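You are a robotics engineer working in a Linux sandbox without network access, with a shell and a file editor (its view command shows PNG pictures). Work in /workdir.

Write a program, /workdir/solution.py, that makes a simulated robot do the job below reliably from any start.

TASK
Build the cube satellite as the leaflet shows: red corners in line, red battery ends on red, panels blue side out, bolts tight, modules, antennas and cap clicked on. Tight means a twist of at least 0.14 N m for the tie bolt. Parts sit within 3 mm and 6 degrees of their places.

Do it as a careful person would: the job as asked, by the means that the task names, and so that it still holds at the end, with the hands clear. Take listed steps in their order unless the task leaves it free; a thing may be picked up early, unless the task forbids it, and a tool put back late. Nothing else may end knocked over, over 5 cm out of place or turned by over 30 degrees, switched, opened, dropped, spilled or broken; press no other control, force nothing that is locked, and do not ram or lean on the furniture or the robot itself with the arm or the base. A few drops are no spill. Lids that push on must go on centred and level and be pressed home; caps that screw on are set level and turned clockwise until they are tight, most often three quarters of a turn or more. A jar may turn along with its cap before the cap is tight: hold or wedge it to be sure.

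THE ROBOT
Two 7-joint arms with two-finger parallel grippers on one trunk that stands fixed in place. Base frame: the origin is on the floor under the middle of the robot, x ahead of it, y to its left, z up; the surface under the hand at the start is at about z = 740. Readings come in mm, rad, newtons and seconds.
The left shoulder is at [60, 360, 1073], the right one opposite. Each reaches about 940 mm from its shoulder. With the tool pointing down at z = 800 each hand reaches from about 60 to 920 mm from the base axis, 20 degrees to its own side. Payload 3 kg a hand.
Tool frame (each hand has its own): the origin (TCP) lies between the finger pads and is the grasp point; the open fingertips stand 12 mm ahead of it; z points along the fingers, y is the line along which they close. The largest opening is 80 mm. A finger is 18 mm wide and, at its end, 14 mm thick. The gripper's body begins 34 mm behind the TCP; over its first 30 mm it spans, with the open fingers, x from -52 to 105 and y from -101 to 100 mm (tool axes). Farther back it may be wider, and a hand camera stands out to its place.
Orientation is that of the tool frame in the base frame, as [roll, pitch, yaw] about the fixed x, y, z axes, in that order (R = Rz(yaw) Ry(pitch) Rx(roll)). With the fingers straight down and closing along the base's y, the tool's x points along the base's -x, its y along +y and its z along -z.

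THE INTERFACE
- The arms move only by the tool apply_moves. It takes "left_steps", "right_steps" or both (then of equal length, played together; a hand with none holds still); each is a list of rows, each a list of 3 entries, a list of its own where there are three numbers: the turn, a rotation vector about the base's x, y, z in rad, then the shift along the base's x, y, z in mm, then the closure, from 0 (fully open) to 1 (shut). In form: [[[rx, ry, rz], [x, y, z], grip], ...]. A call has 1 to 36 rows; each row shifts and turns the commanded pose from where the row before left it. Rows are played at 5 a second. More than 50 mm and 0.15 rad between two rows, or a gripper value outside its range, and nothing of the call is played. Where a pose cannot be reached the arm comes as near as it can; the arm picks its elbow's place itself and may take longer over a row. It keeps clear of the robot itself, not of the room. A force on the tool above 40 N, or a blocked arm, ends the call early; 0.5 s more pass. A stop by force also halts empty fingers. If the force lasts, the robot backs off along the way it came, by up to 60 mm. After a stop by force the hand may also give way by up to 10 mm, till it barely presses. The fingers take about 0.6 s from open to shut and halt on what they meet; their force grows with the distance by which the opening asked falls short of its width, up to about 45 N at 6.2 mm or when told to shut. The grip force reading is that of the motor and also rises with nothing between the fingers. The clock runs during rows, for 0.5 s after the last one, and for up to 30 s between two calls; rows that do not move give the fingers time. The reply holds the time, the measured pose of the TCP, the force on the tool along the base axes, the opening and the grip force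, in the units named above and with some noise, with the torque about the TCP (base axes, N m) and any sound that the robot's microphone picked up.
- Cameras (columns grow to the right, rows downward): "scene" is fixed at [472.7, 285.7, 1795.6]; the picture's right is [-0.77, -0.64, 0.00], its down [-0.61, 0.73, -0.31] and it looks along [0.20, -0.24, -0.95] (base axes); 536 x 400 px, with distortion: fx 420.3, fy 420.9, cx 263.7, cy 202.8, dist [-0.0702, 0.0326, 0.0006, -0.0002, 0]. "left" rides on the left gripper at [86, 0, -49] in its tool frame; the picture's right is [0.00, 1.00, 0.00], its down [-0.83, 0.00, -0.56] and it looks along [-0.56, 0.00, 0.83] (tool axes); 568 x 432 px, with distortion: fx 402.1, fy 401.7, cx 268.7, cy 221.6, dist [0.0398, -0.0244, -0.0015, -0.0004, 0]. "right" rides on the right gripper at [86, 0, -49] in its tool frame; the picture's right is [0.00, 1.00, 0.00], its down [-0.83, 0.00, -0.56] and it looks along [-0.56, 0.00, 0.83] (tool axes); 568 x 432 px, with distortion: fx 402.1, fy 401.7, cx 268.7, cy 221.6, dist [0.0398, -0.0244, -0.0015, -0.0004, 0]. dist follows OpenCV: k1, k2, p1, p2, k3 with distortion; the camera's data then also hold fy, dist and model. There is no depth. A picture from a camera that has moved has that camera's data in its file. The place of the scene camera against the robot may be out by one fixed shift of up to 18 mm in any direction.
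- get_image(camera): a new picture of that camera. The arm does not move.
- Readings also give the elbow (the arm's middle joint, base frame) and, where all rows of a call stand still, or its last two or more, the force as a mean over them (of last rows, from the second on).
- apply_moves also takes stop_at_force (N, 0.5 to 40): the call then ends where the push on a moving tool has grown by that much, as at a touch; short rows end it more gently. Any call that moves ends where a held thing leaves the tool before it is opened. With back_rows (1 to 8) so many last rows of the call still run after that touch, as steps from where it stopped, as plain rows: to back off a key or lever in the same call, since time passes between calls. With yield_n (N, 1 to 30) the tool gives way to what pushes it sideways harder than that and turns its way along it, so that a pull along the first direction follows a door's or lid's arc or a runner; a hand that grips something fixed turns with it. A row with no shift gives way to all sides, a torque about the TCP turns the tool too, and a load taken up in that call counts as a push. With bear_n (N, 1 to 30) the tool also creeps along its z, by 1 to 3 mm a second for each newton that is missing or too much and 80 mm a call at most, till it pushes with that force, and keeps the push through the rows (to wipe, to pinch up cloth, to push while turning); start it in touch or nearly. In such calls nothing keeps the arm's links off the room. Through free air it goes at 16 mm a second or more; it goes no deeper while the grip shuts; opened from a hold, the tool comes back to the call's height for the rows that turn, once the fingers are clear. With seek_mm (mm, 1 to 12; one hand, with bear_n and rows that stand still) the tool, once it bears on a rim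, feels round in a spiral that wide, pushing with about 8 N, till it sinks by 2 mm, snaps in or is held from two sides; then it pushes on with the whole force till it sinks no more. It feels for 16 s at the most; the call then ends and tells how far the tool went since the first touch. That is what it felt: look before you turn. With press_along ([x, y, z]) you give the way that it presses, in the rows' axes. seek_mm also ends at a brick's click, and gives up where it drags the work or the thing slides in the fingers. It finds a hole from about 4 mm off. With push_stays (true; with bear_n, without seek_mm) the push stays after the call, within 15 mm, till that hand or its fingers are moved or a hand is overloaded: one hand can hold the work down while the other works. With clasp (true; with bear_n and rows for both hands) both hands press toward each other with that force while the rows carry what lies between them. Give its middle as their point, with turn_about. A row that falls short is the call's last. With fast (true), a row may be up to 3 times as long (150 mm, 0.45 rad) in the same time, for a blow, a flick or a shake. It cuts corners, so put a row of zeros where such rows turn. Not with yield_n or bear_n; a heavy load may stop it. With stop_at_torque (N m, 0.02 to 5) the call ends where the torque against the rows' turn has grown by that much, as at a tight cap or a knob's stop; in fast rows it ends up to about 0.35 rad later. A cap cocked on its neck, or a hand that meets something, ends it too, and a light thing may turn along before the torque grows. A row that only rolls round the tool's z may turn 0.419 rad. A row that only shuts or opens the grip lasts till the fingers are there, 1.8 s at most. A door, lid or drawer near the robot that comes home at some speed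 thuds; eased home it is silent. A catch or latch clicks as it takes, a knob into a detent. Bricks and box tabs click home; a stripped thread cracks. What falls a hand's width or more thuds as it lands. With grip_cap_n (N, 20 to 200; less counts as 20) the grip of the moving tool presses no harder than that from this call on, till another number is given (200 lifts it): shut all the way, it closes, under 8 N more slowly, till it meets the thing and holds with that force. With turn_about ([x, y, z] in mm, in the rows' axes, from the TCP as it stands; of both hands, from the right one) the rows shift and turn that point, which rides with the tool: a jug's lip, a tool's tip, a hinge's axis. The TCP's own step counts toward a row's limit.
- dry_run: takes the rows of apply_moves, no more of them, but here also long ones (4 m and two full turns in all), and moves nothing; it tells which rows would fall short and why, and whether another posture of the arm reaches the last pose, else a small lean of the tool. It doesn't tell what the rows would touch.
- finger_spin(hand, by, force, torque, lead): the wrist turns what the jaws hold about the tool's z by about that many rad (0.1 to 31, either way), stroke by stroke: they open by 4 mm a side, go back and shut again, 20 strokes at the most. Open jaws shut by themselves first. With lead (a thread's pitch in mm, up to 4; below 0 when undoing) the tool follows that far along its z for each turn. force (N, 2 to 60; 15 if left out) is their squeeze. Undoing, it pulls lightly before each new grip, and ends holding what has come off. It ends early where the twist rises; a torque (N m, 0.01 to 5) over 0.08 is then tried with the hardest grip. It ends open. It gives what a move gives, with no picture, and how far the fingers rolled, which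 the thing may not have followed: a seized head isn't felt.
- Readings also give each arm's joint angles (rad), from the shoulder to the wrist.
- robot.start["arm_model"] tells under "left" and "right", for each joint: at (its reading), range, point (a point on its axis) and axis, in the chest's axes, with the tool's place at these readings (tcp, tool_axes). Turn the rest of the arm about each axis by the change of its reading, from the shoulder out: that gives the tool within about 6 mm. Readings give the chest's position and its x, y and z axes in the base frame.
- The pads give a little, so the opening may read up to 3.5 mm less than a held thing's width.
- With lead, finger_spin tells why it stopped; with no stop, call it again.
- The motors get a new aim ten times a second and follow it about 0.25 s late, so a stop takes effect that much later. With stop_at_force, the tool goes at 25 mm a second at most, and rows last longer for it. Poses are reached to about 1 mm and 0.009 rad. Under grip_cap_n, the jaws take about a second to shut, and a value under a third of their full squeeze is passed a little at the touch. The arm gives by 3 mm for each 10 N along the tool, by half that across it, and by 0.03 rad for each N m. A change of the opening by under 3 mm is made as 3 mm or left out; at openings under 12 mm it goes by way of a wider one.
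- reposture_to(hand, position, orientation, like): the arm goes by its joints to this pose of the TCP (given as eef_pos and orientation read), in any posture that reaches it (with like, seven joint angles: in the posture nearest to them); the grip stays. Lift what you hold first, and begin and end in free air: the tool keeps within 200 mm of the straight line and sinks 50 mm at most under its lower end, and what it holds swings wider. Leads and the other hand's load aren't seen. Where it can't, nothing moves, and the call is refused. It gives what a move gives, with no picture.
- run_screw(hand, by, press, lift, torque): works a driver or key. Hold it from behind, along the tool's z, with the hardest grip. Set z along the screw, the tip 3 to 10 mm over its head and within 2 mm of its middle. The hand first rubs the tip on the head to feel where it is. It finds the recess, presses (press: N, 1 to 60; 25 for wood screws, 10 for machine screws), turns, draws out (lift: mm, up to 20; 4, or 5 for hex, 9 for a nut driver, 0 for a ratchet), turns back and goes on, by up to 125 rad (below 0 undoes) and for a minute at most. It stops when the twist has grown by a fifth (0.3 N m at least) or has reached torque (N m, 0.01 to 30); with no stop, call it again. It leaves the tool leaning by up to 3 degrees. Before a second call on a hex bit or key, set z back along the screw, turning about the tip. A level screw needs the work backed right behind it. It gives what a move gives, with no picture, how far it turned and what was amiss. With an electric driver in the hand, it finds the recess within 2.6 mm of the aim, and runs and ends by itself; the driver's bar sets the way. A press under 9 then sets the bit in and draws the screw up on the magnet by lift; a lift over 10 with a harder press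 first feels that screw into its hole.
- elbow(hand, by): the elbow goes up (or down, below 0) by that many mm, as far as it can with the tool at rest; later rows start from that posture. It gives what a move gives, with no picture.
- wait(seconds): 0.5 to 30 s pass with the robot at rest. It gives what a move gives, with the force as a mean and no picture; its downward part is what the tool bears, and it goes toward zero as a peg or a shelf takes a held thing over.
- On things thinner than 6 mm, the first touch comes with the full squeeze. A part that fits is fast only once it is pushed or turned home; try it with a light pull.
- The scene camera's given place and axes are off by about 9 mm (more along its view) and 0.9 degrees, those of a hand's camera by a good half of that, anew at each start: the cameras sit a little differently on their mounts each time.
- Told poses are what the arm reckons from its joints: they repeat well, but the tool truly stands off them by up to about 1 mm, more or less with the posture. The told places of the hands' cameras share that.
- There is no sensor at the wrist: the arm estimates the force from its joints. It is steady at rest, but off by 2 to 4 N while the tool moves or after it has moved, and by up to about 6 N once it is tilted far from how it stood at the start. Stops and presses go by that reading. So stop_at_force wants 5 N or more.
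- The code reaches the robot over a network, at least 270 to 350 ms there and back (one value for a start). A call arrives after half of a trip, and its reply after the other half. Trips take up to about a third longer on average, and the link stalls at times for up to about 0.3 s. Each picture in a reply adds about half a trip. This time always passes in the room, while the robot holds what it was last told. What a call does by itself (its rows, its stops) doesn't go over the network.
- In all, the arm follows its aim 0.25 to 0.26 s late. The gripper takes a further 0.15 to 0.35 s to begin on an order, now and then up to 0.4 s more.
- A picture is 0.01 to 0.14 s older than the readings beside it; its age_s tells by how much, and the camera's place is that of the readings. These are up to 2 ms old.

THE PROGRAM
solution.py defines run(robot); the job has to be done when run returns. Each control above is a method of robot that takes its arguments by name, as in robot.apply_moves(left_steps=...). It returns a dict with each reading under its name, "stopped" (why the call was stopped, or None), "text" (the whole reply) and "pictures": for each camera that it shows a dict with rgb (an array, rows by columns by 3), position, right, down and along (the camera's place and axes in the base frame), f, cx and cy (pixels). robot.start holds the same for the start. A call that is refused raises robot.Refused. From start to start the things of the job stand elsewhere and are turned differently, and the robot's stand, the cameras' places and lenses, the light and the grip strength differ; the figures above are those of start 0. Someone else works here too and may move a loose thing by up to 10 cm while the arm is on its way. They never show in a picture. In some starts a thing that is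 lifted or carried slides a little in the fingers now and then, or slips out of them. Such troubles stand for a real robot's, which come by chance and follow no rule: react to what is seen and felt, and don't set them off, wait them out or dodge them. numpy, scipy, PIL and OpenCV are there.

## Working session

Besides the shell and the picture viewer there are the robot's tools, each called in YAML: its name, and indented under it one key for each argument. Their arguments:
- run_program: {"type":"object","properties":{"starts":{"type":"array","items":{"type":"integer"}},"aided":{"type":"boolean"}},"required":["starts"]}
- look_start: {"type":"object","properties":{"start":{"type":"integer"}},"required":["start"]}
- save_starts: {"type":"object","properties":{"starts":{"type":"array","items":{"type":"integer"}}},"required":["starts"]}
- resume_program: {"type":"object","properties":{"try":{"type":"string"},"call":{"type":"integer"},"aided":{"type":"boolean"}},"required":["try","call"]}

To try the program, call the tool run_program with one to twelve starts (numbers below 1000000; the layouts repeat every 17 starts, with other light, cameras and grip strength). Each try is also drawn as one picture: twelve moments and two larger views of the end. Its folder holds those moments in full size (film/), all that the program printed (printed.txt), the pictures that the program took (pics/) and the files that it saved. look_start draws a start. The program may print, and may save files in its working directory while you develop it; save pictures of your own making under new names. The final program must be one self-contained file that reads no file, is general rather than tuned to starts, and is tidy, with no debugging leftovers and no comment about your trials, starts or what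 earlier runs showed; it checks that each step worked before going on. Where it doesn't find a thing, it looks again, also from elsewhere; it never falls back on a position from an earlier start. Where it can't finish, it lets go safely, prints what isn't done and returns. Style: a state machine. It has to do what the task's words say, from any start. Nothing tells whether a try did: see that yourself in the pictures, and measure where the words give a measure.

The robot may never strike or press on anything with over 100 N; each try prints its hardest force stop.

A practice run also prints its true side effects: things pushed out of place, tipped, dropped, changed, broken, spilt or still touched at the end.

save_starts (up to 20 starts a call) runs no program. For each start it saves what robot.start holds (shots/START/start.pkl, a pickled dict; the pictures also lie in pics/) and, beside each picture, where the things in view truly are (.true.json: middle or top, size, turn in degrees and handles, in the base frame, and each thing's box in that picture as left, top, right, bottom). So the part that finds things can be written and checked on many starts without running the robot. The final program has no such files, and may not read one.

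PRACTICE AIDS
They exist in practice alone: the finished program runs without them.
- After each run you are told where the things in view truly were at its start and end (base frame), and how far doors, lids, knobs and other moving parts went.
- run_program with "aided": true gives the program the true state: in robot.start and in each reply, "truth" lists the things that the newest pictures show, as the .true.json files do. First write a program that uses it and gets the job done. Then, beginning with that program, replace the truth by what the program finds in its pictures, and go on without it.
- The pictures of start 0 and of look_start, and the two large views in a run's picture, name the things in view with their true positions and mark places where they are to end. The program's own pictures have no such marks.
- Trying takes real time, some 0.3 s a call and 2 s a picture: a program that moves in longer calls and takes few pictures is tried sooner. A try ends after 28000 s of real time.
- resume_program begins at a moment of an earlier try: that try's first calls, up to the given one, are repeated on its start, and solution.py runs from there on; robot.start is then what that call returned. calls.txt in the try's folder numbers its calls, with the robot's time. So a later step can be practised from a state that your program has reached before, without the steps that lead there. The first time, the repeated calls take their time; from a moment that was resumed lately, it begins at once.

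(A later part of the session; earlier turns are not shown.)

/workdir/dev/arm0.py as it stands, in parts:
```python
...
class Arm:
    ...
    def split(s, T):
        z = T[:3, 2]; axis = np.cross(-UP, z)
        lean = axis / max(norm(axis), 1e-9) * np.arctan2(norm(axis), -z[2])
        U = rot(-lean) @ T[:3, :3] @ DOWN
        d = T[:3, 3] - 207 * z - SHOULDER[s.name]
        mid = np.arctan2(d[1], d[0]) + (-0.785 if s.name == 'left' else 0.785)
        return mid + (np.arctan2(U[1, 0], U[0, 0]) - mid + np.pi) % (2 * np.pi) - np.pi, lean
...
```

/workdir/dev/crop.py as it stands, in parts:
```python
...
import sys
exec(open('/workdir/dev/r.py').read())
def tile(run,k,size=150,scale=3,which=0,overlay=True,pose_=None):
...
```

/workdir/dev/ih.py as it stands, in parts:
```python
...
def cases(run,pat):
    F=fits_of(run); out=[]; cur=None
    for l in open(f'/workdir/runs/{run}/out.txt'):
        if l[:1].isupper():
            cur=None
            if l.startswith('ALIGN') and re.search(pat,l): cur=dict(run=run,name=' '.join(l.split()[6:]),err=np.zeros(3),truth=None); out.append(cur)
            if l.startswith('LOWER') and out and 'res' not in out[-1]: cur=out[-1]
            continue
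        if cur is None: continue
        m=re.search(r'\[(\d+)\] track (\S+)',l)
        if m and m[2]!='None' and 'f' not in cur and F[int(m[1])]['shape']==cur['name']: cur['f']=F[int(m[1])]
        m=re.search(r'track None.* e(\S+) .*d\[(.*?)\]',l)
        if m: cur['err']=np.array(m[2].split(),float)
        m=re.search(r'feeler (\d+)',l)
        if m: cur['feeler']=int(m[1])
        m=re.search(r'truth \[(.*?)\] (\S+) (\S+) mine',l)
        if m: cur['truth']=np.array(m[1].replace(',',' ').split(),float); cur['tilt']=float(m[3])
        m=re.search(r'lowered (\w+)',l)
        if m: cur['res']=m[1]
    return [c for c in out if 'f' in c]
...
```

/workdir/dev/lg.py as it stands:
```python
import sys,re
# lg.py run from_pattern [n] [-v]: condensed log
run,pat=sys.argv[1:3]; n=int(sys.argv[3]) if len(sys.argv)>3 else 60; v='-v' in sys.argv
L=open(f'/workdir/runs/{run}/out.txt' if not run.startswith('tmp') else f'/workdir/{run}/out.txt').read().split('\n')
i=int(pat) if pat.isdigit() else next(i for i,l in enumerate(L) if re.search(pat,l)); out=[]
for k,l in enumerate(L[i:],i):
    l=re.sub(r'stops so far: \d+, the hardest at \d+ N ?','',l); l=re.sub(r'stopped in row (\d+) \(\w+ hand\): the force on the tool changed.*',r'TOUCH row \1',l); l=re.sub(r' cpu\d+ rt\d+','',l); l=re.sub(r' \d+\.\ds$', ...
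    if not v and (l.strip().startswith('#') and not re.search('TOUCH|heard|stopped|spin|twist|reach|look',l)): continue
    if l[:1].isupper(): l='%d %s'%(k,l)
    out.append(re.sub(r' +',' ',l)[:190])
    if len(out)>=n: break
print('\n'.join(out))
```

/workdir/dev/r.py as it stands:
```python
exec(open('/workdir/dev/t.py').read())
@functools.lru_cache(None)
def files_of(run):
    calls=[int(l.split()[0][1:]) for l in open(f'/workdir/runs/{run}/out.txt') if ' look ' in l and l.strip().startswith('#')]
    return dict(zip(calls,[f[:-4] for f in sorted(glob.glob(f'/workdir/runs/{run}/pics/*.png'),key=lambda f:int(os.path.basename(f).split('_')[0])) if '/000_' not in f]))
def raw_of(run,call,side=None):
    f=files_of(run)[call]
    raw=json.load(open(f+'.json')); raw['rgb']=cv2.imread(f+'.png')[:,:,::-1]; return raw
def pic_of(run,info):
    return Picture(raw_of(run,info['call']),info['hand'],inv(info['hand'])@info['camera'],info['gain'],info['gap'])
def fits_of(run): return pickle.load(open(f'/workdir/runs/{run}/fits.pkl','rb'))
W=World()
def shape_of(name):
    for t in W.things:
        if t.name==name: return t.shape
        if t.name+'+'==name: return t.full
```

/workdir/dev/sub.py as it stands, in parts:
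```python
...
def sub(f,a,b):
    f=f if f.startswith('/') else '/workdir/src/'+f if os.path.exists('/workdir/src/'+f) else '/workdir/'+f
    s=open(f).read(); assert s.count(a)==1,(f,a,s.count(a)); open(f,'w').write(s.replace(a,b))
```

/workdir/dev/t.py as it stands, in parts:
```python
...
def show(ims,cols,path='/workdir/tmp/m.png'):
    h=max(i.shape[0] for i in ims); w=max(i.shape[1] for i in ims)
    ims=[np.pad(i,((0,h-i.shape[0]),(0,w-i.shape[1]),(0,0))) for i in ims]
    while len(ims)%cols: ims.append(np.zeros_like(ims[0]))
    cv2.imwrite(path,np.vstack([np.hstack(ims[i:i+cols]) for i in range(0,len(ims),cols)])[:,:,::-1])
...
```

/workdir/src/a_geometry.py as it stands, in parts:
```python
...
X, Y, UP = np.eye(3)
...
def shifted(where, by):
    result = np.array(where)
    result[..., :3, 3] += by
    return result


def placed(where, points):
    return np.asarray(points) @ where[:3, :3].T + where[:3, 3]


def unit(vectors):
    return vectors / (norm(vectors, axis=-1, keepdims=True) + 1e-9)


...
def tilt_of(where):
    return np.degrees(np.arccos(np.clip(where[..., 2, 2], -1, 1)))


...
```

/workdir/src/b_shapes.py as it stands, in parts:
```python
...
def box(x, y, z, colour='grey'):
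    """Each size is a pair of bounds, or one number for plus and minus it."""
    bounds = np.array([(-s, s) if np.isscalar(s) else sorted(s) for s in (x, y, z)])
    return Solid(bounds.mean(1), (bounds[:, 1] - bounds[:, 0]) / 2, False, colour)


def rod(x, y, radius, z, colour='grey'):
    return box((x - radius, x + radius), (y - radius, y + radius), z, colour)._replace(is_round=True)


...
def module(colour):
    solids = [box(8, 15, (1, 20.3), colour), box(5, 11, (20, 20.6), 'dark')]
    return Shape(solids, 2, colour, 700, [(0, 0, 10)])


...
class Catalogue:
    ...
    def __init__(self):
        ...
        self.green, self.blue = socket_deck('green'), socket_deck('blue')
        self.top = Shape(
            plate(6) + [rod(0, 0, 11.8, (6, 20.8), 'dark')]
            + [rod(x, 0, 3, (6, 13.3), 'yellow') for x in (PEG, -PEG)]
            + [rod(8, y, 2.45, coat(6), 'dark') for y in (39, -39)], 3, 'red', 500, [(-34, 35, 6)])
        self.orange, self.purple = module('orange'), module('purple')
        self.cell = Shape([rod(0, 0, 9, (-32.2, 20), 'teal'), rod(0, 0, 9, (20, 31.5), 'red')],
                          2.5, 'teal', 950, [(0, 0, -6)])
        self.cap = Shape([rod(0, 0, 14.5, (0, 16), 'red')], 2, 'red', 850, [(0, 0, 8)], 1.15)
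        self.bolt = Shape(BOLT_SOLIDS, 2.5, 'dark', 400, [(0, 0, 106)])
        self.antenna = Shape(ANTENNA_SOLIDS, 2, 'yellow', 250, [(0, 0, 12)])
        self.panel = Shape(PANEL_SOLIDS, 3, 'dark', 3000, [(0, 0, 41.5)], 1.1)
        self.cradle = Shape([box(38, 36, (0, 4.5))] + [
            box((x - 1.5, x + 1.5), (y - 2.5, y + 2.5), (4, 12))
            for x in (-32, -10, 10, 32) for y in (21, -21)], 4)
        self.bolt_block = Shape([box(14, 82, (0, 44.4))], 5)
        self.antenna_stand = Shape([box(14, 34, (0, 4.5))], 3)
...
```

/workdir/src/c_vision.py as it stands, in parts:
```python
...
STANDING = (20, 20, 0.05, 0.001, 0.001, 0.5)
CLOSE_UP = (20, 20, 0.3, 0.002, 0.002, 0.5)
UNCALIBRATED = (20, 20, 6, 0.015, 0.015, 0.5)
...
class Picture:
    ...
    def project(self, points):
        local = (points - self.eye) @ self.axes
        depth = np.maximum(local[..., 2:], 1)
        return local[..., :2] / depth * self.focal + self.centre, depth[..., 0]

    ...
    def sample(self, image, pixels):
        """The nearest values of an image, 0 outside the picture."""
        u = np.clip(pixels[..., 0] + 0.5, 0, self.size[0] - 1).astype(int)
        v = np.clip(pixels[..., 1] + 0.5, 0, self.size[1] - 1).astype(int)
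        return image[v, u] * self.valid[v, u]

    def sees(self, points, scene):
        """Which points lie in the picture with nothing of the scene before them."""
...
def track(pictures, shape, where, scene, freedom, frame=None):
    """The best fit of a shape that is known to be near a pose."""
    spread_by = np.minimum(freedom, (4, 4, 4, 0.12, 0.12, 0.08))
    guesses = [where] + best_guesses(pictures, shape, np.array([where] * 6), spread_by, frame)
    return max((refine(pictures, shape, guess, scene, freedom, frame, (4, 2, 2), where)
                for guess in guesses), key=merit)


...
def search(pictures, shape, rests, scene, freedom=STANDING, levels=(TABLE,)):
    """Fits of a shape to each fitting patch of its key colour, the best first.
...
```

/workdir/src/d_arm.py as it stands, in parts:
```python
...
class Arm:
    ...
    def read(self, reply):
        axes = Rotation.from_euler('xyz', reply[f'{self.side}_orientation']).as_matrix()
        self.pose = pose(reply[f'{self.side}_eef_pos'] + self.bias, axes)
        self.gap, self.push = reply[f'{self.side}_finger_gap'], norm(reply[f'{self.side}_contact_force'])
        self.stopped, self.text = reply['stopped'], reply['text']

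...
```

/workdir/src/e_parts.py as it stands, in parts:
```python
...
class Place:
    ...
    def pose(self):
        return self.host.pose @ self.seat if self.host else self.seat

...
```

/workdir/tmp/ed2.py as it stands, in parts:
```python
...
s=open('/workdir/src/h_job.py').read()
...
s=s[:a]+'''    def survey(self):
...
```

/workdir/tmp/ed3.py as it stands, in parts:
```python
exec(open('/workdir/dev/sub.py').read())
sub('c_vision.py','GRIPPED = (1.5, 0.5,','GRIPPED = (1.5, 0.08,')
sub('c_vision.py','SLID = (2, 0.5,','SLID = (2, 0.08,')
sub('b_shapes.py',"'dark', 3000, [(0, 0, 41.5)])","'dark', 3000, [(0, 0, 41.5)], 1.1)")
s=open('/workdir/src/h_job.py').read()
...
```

```bash
cd /workdir; n=$(grep -n -m1 "did not arrive" runs/030_start1/out.txt | cut -d: -f1); python3 dev/lg.py 030_start1 $((n+45)) 175 -v | grep -v "CHOOSE\|snap\|look\|track None\|LOWER\|RECOVER" | cut -c1-140 | head -75; cat dev/mock.py | wc -l
```

```text
750 APPROACH t692 tries 6.5 panel
 #332 dry right hand would fall short: row 3, 4, 5, 6, 7, 8, 9 (row 3: joint 1, 2 at its end (1 is at the shoulder); short by 13.0 mm and 0.
 truth [869.0, -125.0, 785.0] -90.0 0 mine [ 868.5 -124.6 785.5]
 plan panel (868.3 -216.5 744.1 y-0.1 t0.1) right cost 3.4 w 70.4 pick (867.3 -216.6 818.4 y180 l18) put (770.3 52.2 872.3 y-90 l18) to (770
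756 APPROACH t692 tries 6.5 panel
 #333 dry right hand would fall short: row 6, 7, 8, 9 (row 6: joint 1 at its end (1 is at the shoulder); short by 32.0 mm and 0.506 rad; ano
 truth [870.0, -216.0, 785.0] -90.0 2 mine [ 868.3 -216.6 785.5]
 plan panel (868.5 -124.5 744.1 y-0.1 t0.1) right cost 3.9 w 70.4 pick (866.8 -124.6 818.1 y180 l30) put (770.3 51.5 872.0 y-90 l30) to (770
762 APPROACH t692 tries 6.5 panel
 #334 dry right hand would fall short: row 6, 7, 8, 9 (row 6: joint 1, 2 at its end (1 is at the shoulder); short by 24.0 mm and 0.559 rad; 
 truth [869.0, -125.0, 785.0] -90.0 0 mine [ 868.5 -124.6 785.5]
 plan panel (868.5 -124.5 744.1 y-0.1 t0.1) right cost 4.2 w 70.4 pick (866.5 -124.6 817.9 y180 l36) put (770.3 51.2 871.8 y-90 l36) to (770
768 APPROACH t692 tries 6.5 panel
 #335 dry right hand would fall short: row 7, 8, 9 (row 7: joint 1, 2 at its end (1 is at the shoulder); short by 11.0 mm and 0.244 rad; ano
 truth [869.0, -125.0, 785.0] -90.0 0 mine [ 868.5 -124.6 785.5]
 plan panel (868.3 -216.5 744.1 y-0.1 t0.1) right cost 4.4 w 70.4 pick (867.3 -216.6 818.4 y-0 l-18) put (770.3 52.2 872.3 y90 l-18) to (770
774 APPROACH t692 tries 6.5 panel
 #336 dry right hand would fall short: row 7, 8 (row 7: joint 1 at its end (1 is at the shoulder); short by 35.0 mm and 0.192 rad; another p
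 truth [870.0, -216.0, 785.0] -90.0 2 mine [ 868.3 -216.6 785.5]
 plan panel (868.3 -216.5 744.1 y-0.1 t0.1) right cost 4.4 w 70.4 pick (867.0 -216.6 818.3 y-0 l-24) put (770.3 51.8 872.2 y90 l-24) to (770
780 APPROACH t692 tries 6.5 panel
 #337 dry right hand would fall short: row 8, 9 (row 8: joint 1 at its end (1 is at the shoulder); short by 21.0 mm and 0.122 rad; another p
 truth [870.0, -216.0, 785.0] -90.0 2 mine [ 868.3 -216.6 785.5]
 plan panel (868.5 -124.5 744.1 y-0.1 t0.1) right cost 5.2 w 70.4 pick (866.2 -124.6 817.7 y180 l42) put (770.3 50.9 871.6 y-90 l42) to (770
786 APPROACH t692 tries 6.5 panel
 #338 dry right hand would fall short: row 10 (row 10: joint 1, 2 at its end (1 is at the shoulder); short by 23.0 mm and 0.541 rad; another
 truth [869.0, -125.0, 785.0] -90.0 0 mine [ 868.5 -124.6 785.5]
 plan panel (868.3 -216.5 744.1 y-0.1 t0.1) right cost 5.3 w 70.4 pick (866.6 -216.6 818.1 y-0 l-30) put (770.3 51.5 872.0 y90 l-30) to (770
792 APPROACH t692 tries 6.5 panel
 #339 dry right hand would fall short: row 9 (row 9: joint 1 at its end (1 is at the shoulder); short by 63.0 mm and 0.332 rad; another post
 truth [870.0, -216.0, 785.0] -90.0 2 mine [ 868.3 -216.6 785.5]
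 plan panel (868.3 -216.5 744.1 y-0.1 t0.1) right cost 5.8 w 70.4 pick (866.3 -216.6 817.9 y-0 l-36) put (770.3 51.2 871.8 y90 l-36) to (770
798 APPROACH t692 tries 6.5 panel
 #340 dry right hand would fall short: row 9 (row 9: joint 1, 2 at its end (1 is at the shoulder); short by 33.0 mm and 0.192 rad; another p
 truth [870.0, -216.0, 785.0] -90.0 2 mine [ 868.3 -216.6 785.5]
 plan panel (868.5 -124.5 744.1 y-0.1 t0.1) right cost 6.2 w 70.4 pick (867.1 -124.6 818.3 y180 l24) put (770.3 51.8 872.2 y-90 l24) to (770
804 APPROACH t692 tries 6.5 panel
 #341 r n3 (867.1 -124.7 863.7 y180 l24) gap 77.3 gf 0 F [2, 0, -1] 
 [253] track panel rack (844.9 -169.8 740.3 y-0.1 t0.1) e0.84 c0.50 n342 d[0.5 0.7 0.2]
 [254] track panel (868.5 -124.8 744.1 y-0.1 t0.0) e0.93 c0.50 n98 d[ 0. -0.2 0. ]
 truth [869.0, -125.0, 785.0] -90.0 0 mine [ 869. -124.1 785.6]
810 PICK t697 tries 6.5 panel
 #343 r n2 (867.6 -123.2 855.3 y180 l24) gap 77.3 gf 0 F [1, 1, 0] 
 #344 r n9 f7 (867.6 -124.8 819.0 y180 l24) gap 77.3 gf 0 F [0, 2, 2] 
 #345 r n3 (867.2 -124.7 818.8 y180 l24) gap 70.3 gf 34 F [0, 1, 1] 
 #346 r n2 (867.2 -124.7 826.6 y180 l24) gap 70.3 gf 34 F [0, 2, -1] 
 held (869.2 -124.4 752.1 y-0.1 t0.3) in hand [-11.87 0. 30.95] feeler 0
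816 CARRY t705 tries 6.5 panel
 #347 r n36 (840.2 -77.5 879.4 y106 l-19) gap 70.3 gf 34 F [-2, 0, 0] right hand out of reach, approached as far as the arm can: row 12 (row
 #348 r n4 (840.4 -77.6 879.0 y105 l-19) gap 70.3 gf 33 F [-1, 0, -1] right hand out of reach, approached as far as the arm can: row 1 (row 
 !! MISHAP Mishap the hand did not arrive
 #349 r n4 (839.8 -77.1 894.0 y105 l-19) gap 70.3 gf 34 F [-1, 0, -2] 
822 SET_ASIDE t711 tries 7.5 panel
823 CARRY t711 tries 8.5 panel
 #350 r n13 (866.2 -125.1 847.7 y179 l24) gap 70.3 gf 34 F [0, 2, 0] 
825 ALIGN t714 tries 8.5 panel
 #352 r n3 (866.0 -125.0 840.2 y180 l24) gap 70.3 gf 33 F [-1, 1, 0] 
 [255] track panel inhand d[0.4 0. 0.1] a[0.7 2.7 0.8] e0.69 n218
 [256] track panel rack (844.8 -170.0 740.1 y-0.1 t0.1) e0.89 c0.50 n178 d[ 0.4 0.5 -0.1]
 held (870.9 -125.7 766.0 y0.7 t2.8) in hand [-10.75 0.39 31.17] feeler 0
 truth [867.0, -125.0, 807.0] -90.0 0 mine [ 868.9 -125.3 807.3]
 #354 r n4 (866.6 -124.5 835.0 y179 l22) gap 70.3 gf 34 F [-3, 4, 3] 
 #355 r n9 f6 (866.7 -124.8 835.0 y179 l22) gap 70.3 gf 34 F [-2, 4, 2] TOUCH row 5
 lowered BLOCKED h 16.6
 #356 r n3 (866.0 -124.5 835.5 y179 l21) gap 70.3 gf 34 F [0, 2, 5] 
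 #357 r n10 f6 (865.8 -124.6 835.5 y179 l21) gap 70.3 gf 34 F [-2, 3, 1] TOUCH row 5
 #358 r n3 (865.0 -125.6 847.4 y179 l21) gap 70.3 gf 34 F [-1, 3, -1] 
 lowered BLOCKED h 29.0
842 ALIGN t726 tries 8.5 panel
 #360 r n3 (865.5 -124.3 838.8 y179 l21) gap 70.3 gf 34 F [0, 2, 0] 
 [257] track panel inhand d[0.7 0. 1.2] a[-0.4 0.3 -0.1] e0.91 n212
 [258] track panel rack (845.0 -169.7 740.2 y-0.2 t0.1) e0.92 c0.50 n212 d[0.6 0.8 0.1]
 held (863.5 -123.0 765.5 y-1.1 t2.6) in hand [-11.9 -0.24 29.63] feeler 2
 truth [865.0, -124.0, 805.0] -91.0 3 mine [ 865.2 -123.7 806.8]
 #362 r n4 (865.5 -124.3 838.8 y179 l21) gap 70.3 gf 34 F [0, 2, 0] right hand out of reach, approached as far as the arm can: row 1 (row 1:
136
```

```bash
cd /workdir; grep -n -m1 "hardest at 40" runs/030_start1/out.txt | cut -c1-300; n=$(grep -n -m1 "hardest at 40" runs/030_start1/out.txt | cut -d: -f1); python3 dev/lg.py 030_start1 $((n-14)) 22 -v | cut -c1-170; grep -h "hardest" runs/030*/printed.txt | head; for r in runs/030*; do echo $r $(grep -o "stops so far: [0-9]*, the hardest at [0-9]* N" $r/out.txt | tail -1); done; ls runs/030_start1/film; cat runs/030_start1/pics/3*_right.json | head -c 600
```

```text
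204:      #83 l n9 f7 (606.5 -70.4 763.2 y-90 l-15) gap 30.7 gf 0 F [-2, -2, 0] stops so far: 1, the hardest at 40 N stopped in row 9 (left hand): the force on the tool passed its limit at 40 N (the readings are from after the stop); the commanded pose is now the mea
190 CHOOSE t191 tries 0.5 yellow deck
191 ACCEPT t191 tries 0.5 yellow deck
 snap 78
193 CHOOSE t191 tries 0 yellow deck
 plan cell (608.5 -69.9 755.1 y0.1 t90.0) left cost 1.3 w 18 pick (606.8 -69.9 761.4 y-90 l15) put (801.2 99.7 790.0 y-90 l-0) to (799.7 99.7 774.0 y0.2 t90.0) FINAL
195 APPROACH t191 tries 0 cell
 #80 l n12 (606.5 -69.9 806.4 y-90 l-15) gap 30.7 gf 0 F [-1, -2, 0]
 #81 look l (606.5 -69.9 806.4 y-90 l-15)
 [127] track cradle (629.6 -70.8 740.3 y0.1 t0.1) e0.75 c0.50 n115 d[ 0.1 -0.9 0.2]
 [128] track cell (608.5 -69.3 755.1 y0.2 t90.0) e0.78 c0.86 n105 d[0.1 0.6 0. ]
 truth [609.0, -70.0, 755.0] -90.0 0 mine [608.7 -69.8 755.3]
201 PICK t196 tries 0 cell
 #82 l n2 (606.5 -70.0 798.9 y-90 l-15) gap 30.7 gf 0 F [-1, -1, 0]
 #83 l n9 f7 (606.5 -70.4 763.2 y-90 l-15) gap 30.7 gf 0 F [-2, -2, 0] stopped in row 9 (left hand): the force on the tool passed its limit at 40 N (the readings are from
 #84 l n2 (606.4 -70.7 764.3 y-90 l-15) gap 30.7 gf 0 F [-1, -1, 0] 
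 #85 l n3 (606.5 -70.7 764.3 y-90 l-15) gap 16.6 gf 34 F [-1, -1, 0] 
 #86 l n2 (607.0 -70.8 772.4 y-90 l-15) gap 16.6 gf 34 F [0, 0, -1] 
 held (609.4 -70.3 763.5 y0.0 t90.0) in hand [ 0.84 -0. 9.21] feeler 0
208 CARRY t205 tries 0 cell
 #87 l n14 (801.4 99.7 814.3 y-90 l-0) gap 16.6 gf 34 F [-2, -1, -1] 
210 ALIGN t209 tries 0 cell
 #88 look l (801.4 99.7 814.3 y-90 l-0)
runs/030_start0
runs/030_start1 stops so far: 1, the hardest at 40 N
runs/030_start10
runs/030_start11
runs/030_start12
runs/030_start13
runs/030_start2
runs/030_start4
runs/030_start7
runs/030_start8
00_0s.png
01_28s.png
02_66s.png
03_104s.png
04_132s.png
05_171s.png
06_239s.png
07_300s.png
08_374s.png
09_465s.png
10_641s.png
11_743s.png
{"position": [902.1, -124.1, 921.4], "right": [-0.0014, -1.0, 0.0064], "down": [-0.8815, 0.0043, 0.4722], "along": [-0.4722, -0.0049, -0.8815], "f": 402.1, "cx": 268.7, "cy": 221.6, "fy": 401.7, "dist": [0.0398, -0.0244, -0.0015, -0.0004, 0], "model": "radial", "age_s": 0.026}{"position": [740.9, -216.9, 904.7], "right": [0.0023, 1.0, 0.003], "down": [0.8818, -0.0034, 0.4717], "along": [0.4717, 0.0015, -0.8818], "f": 402.1, "cx": 268.7, "cy": 221.6, "fy": 401.7, "dist": [0.0398, -0.0244, -0.0015, -0.0004, 0], "model": "radial", "age_s": 0.042}{"position": [740.9, -216.5, 897.3], "right": [0.00
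```

View /workdir/runs/030_start1/film.png

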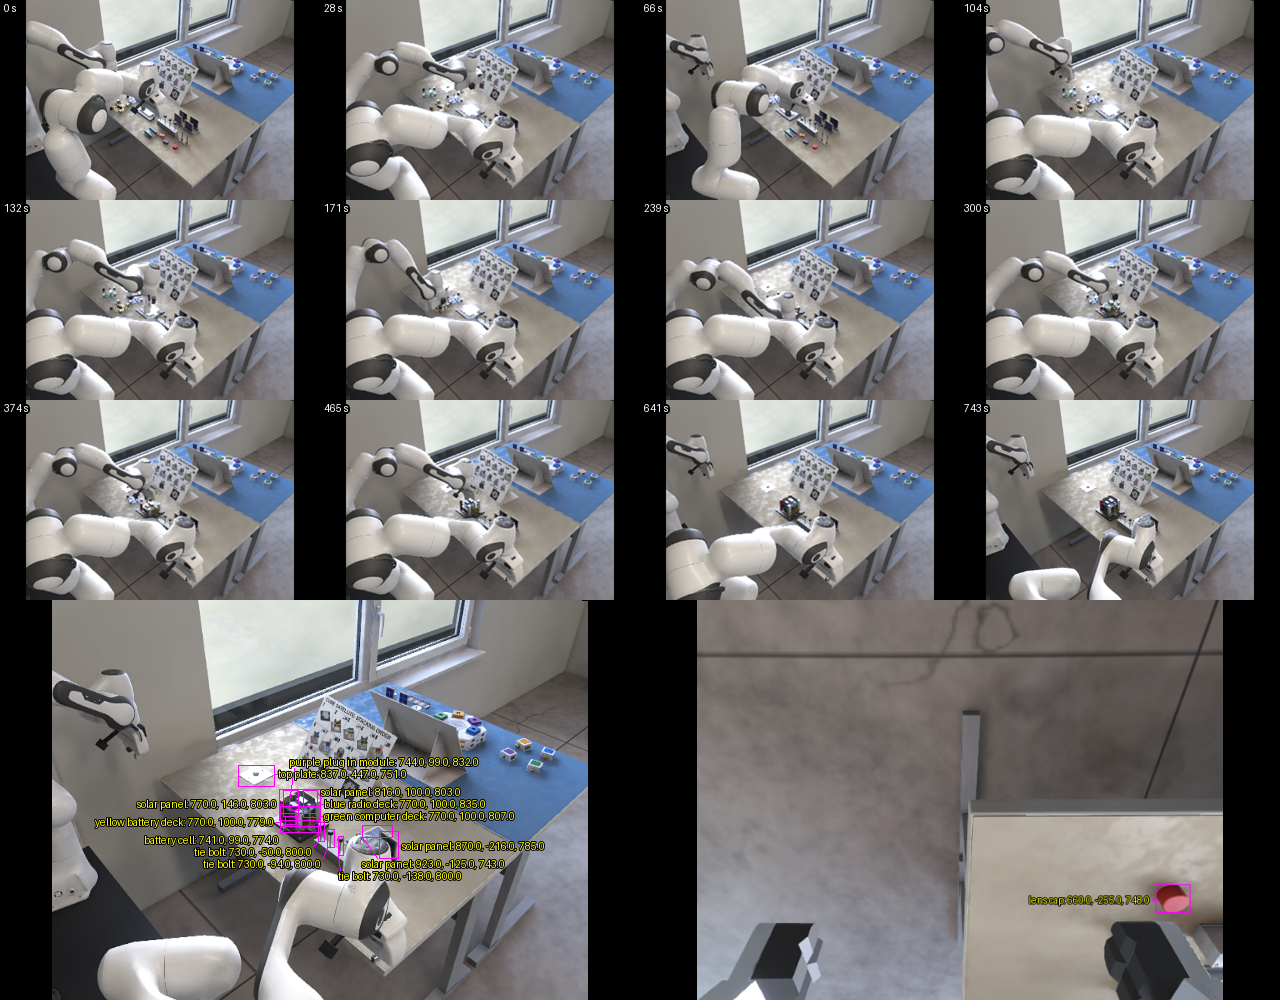

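```bash
cd /workdir; cp -r src tmp/src_030; cat dev/sub.py; python3 - <<'EOF'
exec(open('/workdir/dev/sub.py').read())
sub('b_shapes.py',"solids = [box(8, 15, (1, 20.3), colour), box(5, 11, (20, 20.6), 'dark')]","solids = [box(7, 14, (0, 2), colour), box(8, 15, (1.4, 20.7), colour), box(5, 11, (20, 21), 'dark')]")
sub('b_shapes.py',"rod(0, 0, 14.5, (0, 16), 'red')","rod(0, 0, 14.9, (0, 16), 'red')")
sub('c_vision.py',"CLOSE_UP = (20, 20, 0.3,","CLOSE_UP = (20, 20, 1.3,")
EOF
cat > dev/m1.py <<'EOF'
exec(open('/workdir/dev/r.py').read())
import re
runs=sorted(os.path.basename(r) for r in glob.glob('/workdir/runs/030*')+glob.glob('/workdir/runs/027*')+glob.glob('/workdir/runs/029*'))
for run in runs:
    F=fits_of(run); st=None
    L=open(f'/workdir/runs/{run}/out.txt').read().split('\n')
    for i,l in enumerate(L):
        if l[:1].isupper(): st=l.split()[0]
        m=re.search(r'\[(\d+)\] track (%s)'%sys.argv[1],l)
        if m and st=='APPROACH':
            f=F[int(m[1])]; p=pic_of(run,f['pics'][0]); sh=shape_of(f['shape']); T=f['where']
            if T[2,3]>745 or tilt_of(T)>5: continue
            T=shifted(T,UP*(740-T[2,3]))
            best=track([p],sh,T,[],CLOSE_UP)
            tr=re.search(r'truth \[(.*?)\]',L[i+1]); tr=np.array(tr[1].split(','),float) if tr else np.nan
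            print(run[1:].replace('_start','/'),m[2][:3],f['pics'][0]['side'][0],'l%3.0f'%(180-tilt_of(p.hand)),'e%.2f'%f['fits'][0][1],'-> e%.2f c%.2f'%(best.edges,best.colour),'dz %.1f'%(best.pose[2,3]-740),(placed(best.pose,sh.centre)-tr).round(1))
EOF
python3 dev/m1.py "\w+ module|cap|top plate" | paste - - | column -t -s$'\t'
```

```text
import os
def sub(f,a,b):
    f=f if f.startswith('/') else '/workdir/src/'+f if os.path.exists('/workdir/src/'+f) else '/workdir/'+f
    s=open(f).read(); assert s.count(a)==1,(f,a,s.count(a)); open(f,'w').write(s.replace(a,b))bash: column: command not found
```

```bash
cd /workdir; python3 dev/m1.py "\w+ module|cap|top plate" | paste - -
```

```text
27/3 ora l l 10 e0.96 -> e1.00 c0.76 dz -0.0 [-0.4  0.2  0.5]	27/3 pur l l  0 e1.00 -> e1.00 c1.00 dz 0.6 [0.2 0.  1.1]
27/3 top l l  0 e0.86 -> e0.87 c0.82 dz 0.1 [-0.1  0.7 -0.5]	27/5 ora r l 20 e0.84 -> e0.98 c1.00 dz 0.6 [-0.2  0.7  1.1]
27/5 pur l l  0 e0.80 -> e1.00 c1.00 dz 1.4 [0.5 0.5 1.9]	27/5 top l l  1 e0.86 -> e0.92 c0.97 dz 1.1 [0.7 1.  0.5]
27/6 ora l l  0 e0.99 -> e0.99 c1.00 dz 0.6 [ 0.1 -0.1  1.1]	27/6 ora l l  1 e0.99 -> e0.99 c0.69 dz 1.0 [ 0.2 -0.3  1.5]
27/6 pur r l 10 e0.77 -> e0.98 c0.89 dz 0.9 [0.5 0.6 1.4]	27/6 top l l  0 e0.89 -> e0.89 c0.85 dz -0.1 [ 0.2 -0.6 -0.7]
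27/7 ora l l 10 e0.65 -> e1.00 c0.99 dz 1.4 [-0.8 -1.3  1.9]	27/7 ora l l  1 e1.00 -> e0.98 c1.00 dz 1.0 [-0.2  0.1  1.5]
27/7 pur l l 10 e0.98 -> e1.00 c1.00 dz 0.5 [-0.8 -0.3  1. ]	29/6 cap r l 20 e0.67 -> e0.31 c0.22 dz -0.1 [nan nan nan]
30/1 ora l l 20 e0.66 -> e0.97 c0.41 dz 0.6 [ 0.2 -0.5  1.1]	30/1 pur l l 10 e0.65 -> e1.00 c0.67 dz 0.5 [-0.2 -0.1  1. ]
30/10 cap l l  0 e0.69 -> e0.99 c1.00 dz 1.1 [nan nan nan]	30/10 ora r l 25 e0.57 -> e0.98 c0.63 dz 0.5 [ 0.9 -0.2  1. ]
30/11 ora l l  0 e0.88 -> e1.00 c1.00 dz 0.4 [ 0.1 -0.4  0.9]	30/12 ora l l 20 e0.46 -> e0.94 c0.90 dz 1.6 [nan nan nan]
30/12 ora r l 20 e0.67 -> e0.91 c0.96 dz 0.8 [-0.4 -0.4  1.3]	30/13 ora l l  0 e1.00 -> e1.00 c0.51 dz -0.0 [-1.3 -0.4  0.5]
30/13 ora l l 20 e0.98 -> e0.98 c1.00 dz 0.2 [-0.5 -0.4  0.7]	30/13 pur l l 10 e0.91 -> e0.93 c1.00 dz 0.2 [ 0.  -0.6  0.7]
30/13 top l l 12 e0.93 -> e0.95 c0.87 dz -0.7 [-0.3 -1.1 -1.3]	30/13 cap r l 20 e0.67 -> e0.92 c1.00 dz -0.2 [nan nan nan]
30/2 ora l l 10 e0.54 -> e1.00 c0.94 dz 0.9 [-0.3 -0.1  1.4]	30/4 ora l l 10 e0.87 -> e1.00 c1.00 dz 0.1 [-0.3  0.2  0.6]
30/4 pur r l 20 e0.76 -> e0.96 c0.92 dz 0.6 [ 0.7 -0.5  1.1]	30/4 top l l  0 e0.91 -> e0.90 c0.94 dz -0.5 [-0.8  0.  -1.1]
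30/4 cap r l 20 e0.58 -> e1.00 c1.00 dz 0.2 [nan nan nan]	30/7 ora l l 10 e0.55 -> e0.99 c1.00 dz 0.9 [-0.8 -1.   1.4]
```

```bash
cd /workdir; cat > dev/m2.py <<'EOF'
exec(open('/workdir/dev/r.py').read())
import re
runs=sorted(os.path.basename(r) for r in glob.glob('/workdir/runs/030*')+glob.glob('/workdir/runs/027*'))
ims=[]
for run in runs:
    F=fits_of(run); st=None; seen=set()
    L=open(f'/workdir/runs/{run}/out.txt').read().split('\n')
    for i,l in enumerate(L):
        if l[:1].isupper(): st=l.split()[0]
        m=re.search(r'\[(\d+)\] track (orange module|purple module|cap)',l)
        if m and st=='APPROACH' and m[2] not in seen:
            seen.add(m[2])
            f=F[int(m[1])]; p=pic_of(run,f['pics'][0]); sh=shape_of(f['shape']); T=f['where']
            T=shifted(T,UP*(740-T[2,3])); T=track([p],sh,T,[],CLOSE_UP).pose
            pts,n=placed(T,sh.face),sh.normal@T[:3,:3].T; s=((unit(p.eye-pts)*n).sum(1)>.2); s[s]=p.sees(pts[s],[(sh,T)]); uv=p.project(pts)[0]
            out=''
            for nm,g in (('top',s&(n[:,2]>.5)&(sh.face_colour!='dark')),('side',s&(n[:,2]<.5)),('dark',s&(sh.face_colour=='dark'))):
                if g.any(): out+=' %s h%3.0f s%.2f v%.2f'%(nm,*[np.median(p.sample(x,uv[g])) for x in p.hsv])
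            print(run[1:].replace('_start','/').ljust(5),m[2][:3],out)
            c=p.project(placed(T,sh.centre))[0].astype(int); im=np.uint8(np.clip(p.rgb*150,0,255)); ims.append(im[max(c[1]-75,0):c[1]+75,max(c[0]-75,0):c[0]+75][::-1,::-1])
show(ims,8)
EOF
python3 dev/m2.py | sort -k2,2 -s
```

```text
30/4  cap  top h359 s0.66 v1.23 side h  5 s0.62 v0.80
27/3  ora  top h 16 s0.62 v1.59 side h 17 s0.79 v1.16 dark h224 s0.13 v0.61
27/5  ora  top h 17 s0.74 v1.73 side h 16 s0.76 v0.86 dark h226 s0.14 v0.49
27/6  ora  top h 17 s0.73 v1.48 side h 17 s0.77 v0.81 dark h228 s0.11 v0.45
27/7  ora  top h 18 s0.73 v1.62 side h 16 s0.78 v0.81 dark h226 s0.15 v0.50
30/1  ora  top h  8 s0.35 v2.49 side h 16 s0.80 v1.28 dark h220 s0.16 v1.52
30/2  ora  top h 17 s0.72 v1.74 side h 16 s0.77 v0.92 dark h228 s0.08 v0.54
30/4  ora  top h 15 s0.66 v1.41 side h 17 s0.82 v0.91 dark h228 s0.08 v0.48
30/7  ora  top h 18 s0.73 v1.62 side h 16 s0.77 v0.80 dark h227 s0.13 v0.50
27/3  pur  top h263 s0.48 v1.03 side h272 s0.45 v0.49 dark h220 s0.13 v0.46
27/5  pur  top h265 s0.51 v1.00 side h271 s0.46 v0.50 dark h229 s0.11 v0.40
27/6  pur  top h259 s0.50 v1.12 side h286 s0.45 v0.37 dark h222 s0.16 v0.50
27/7  pur  top h263 s0.52 v1.09 side h267 s0.47 v0.69 dark h220 s0.16 v0.43
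30/1  pur  top h261 s0.43 v1.21 side h278 s0.44 v0.41 dark h221 s0.16 v0.66
30/4  pur  top h262 s0.49 v1.15 side h267 s0.44 v0.67 dark h225 s0.13 v0.55
30/10 cap  top h359 s0.64 v1.23 side h  4 s0.71 v0.77
30/13 cap  top h  0 s0.73 v1.17 side h  1 s0.68 v1.26
30/10 ora  top h 16 s0.66 v1.90 side h 17 s0.81 v1.18 dark h225 s0.12 v0.66
30/11 ora  top h 20 s0.68 v1.49 side h 16 s0.75 v0.87 dark h230 s0.09 v0.50
30/12 ora  top h 18 s0.70 v1.67 side h 18 s0.79 v0.84 dark h219 s0.23 v0.56
30/13 ora  top h 16 s0.57 v1.75 side h 17 s0.82 v0.83 dark h225 s0.11 v0.80
30/13 pur  top h264 s0.54 v1.16 side h265 s0.53 v1.01 dark h224 s0.15 v0.45
```

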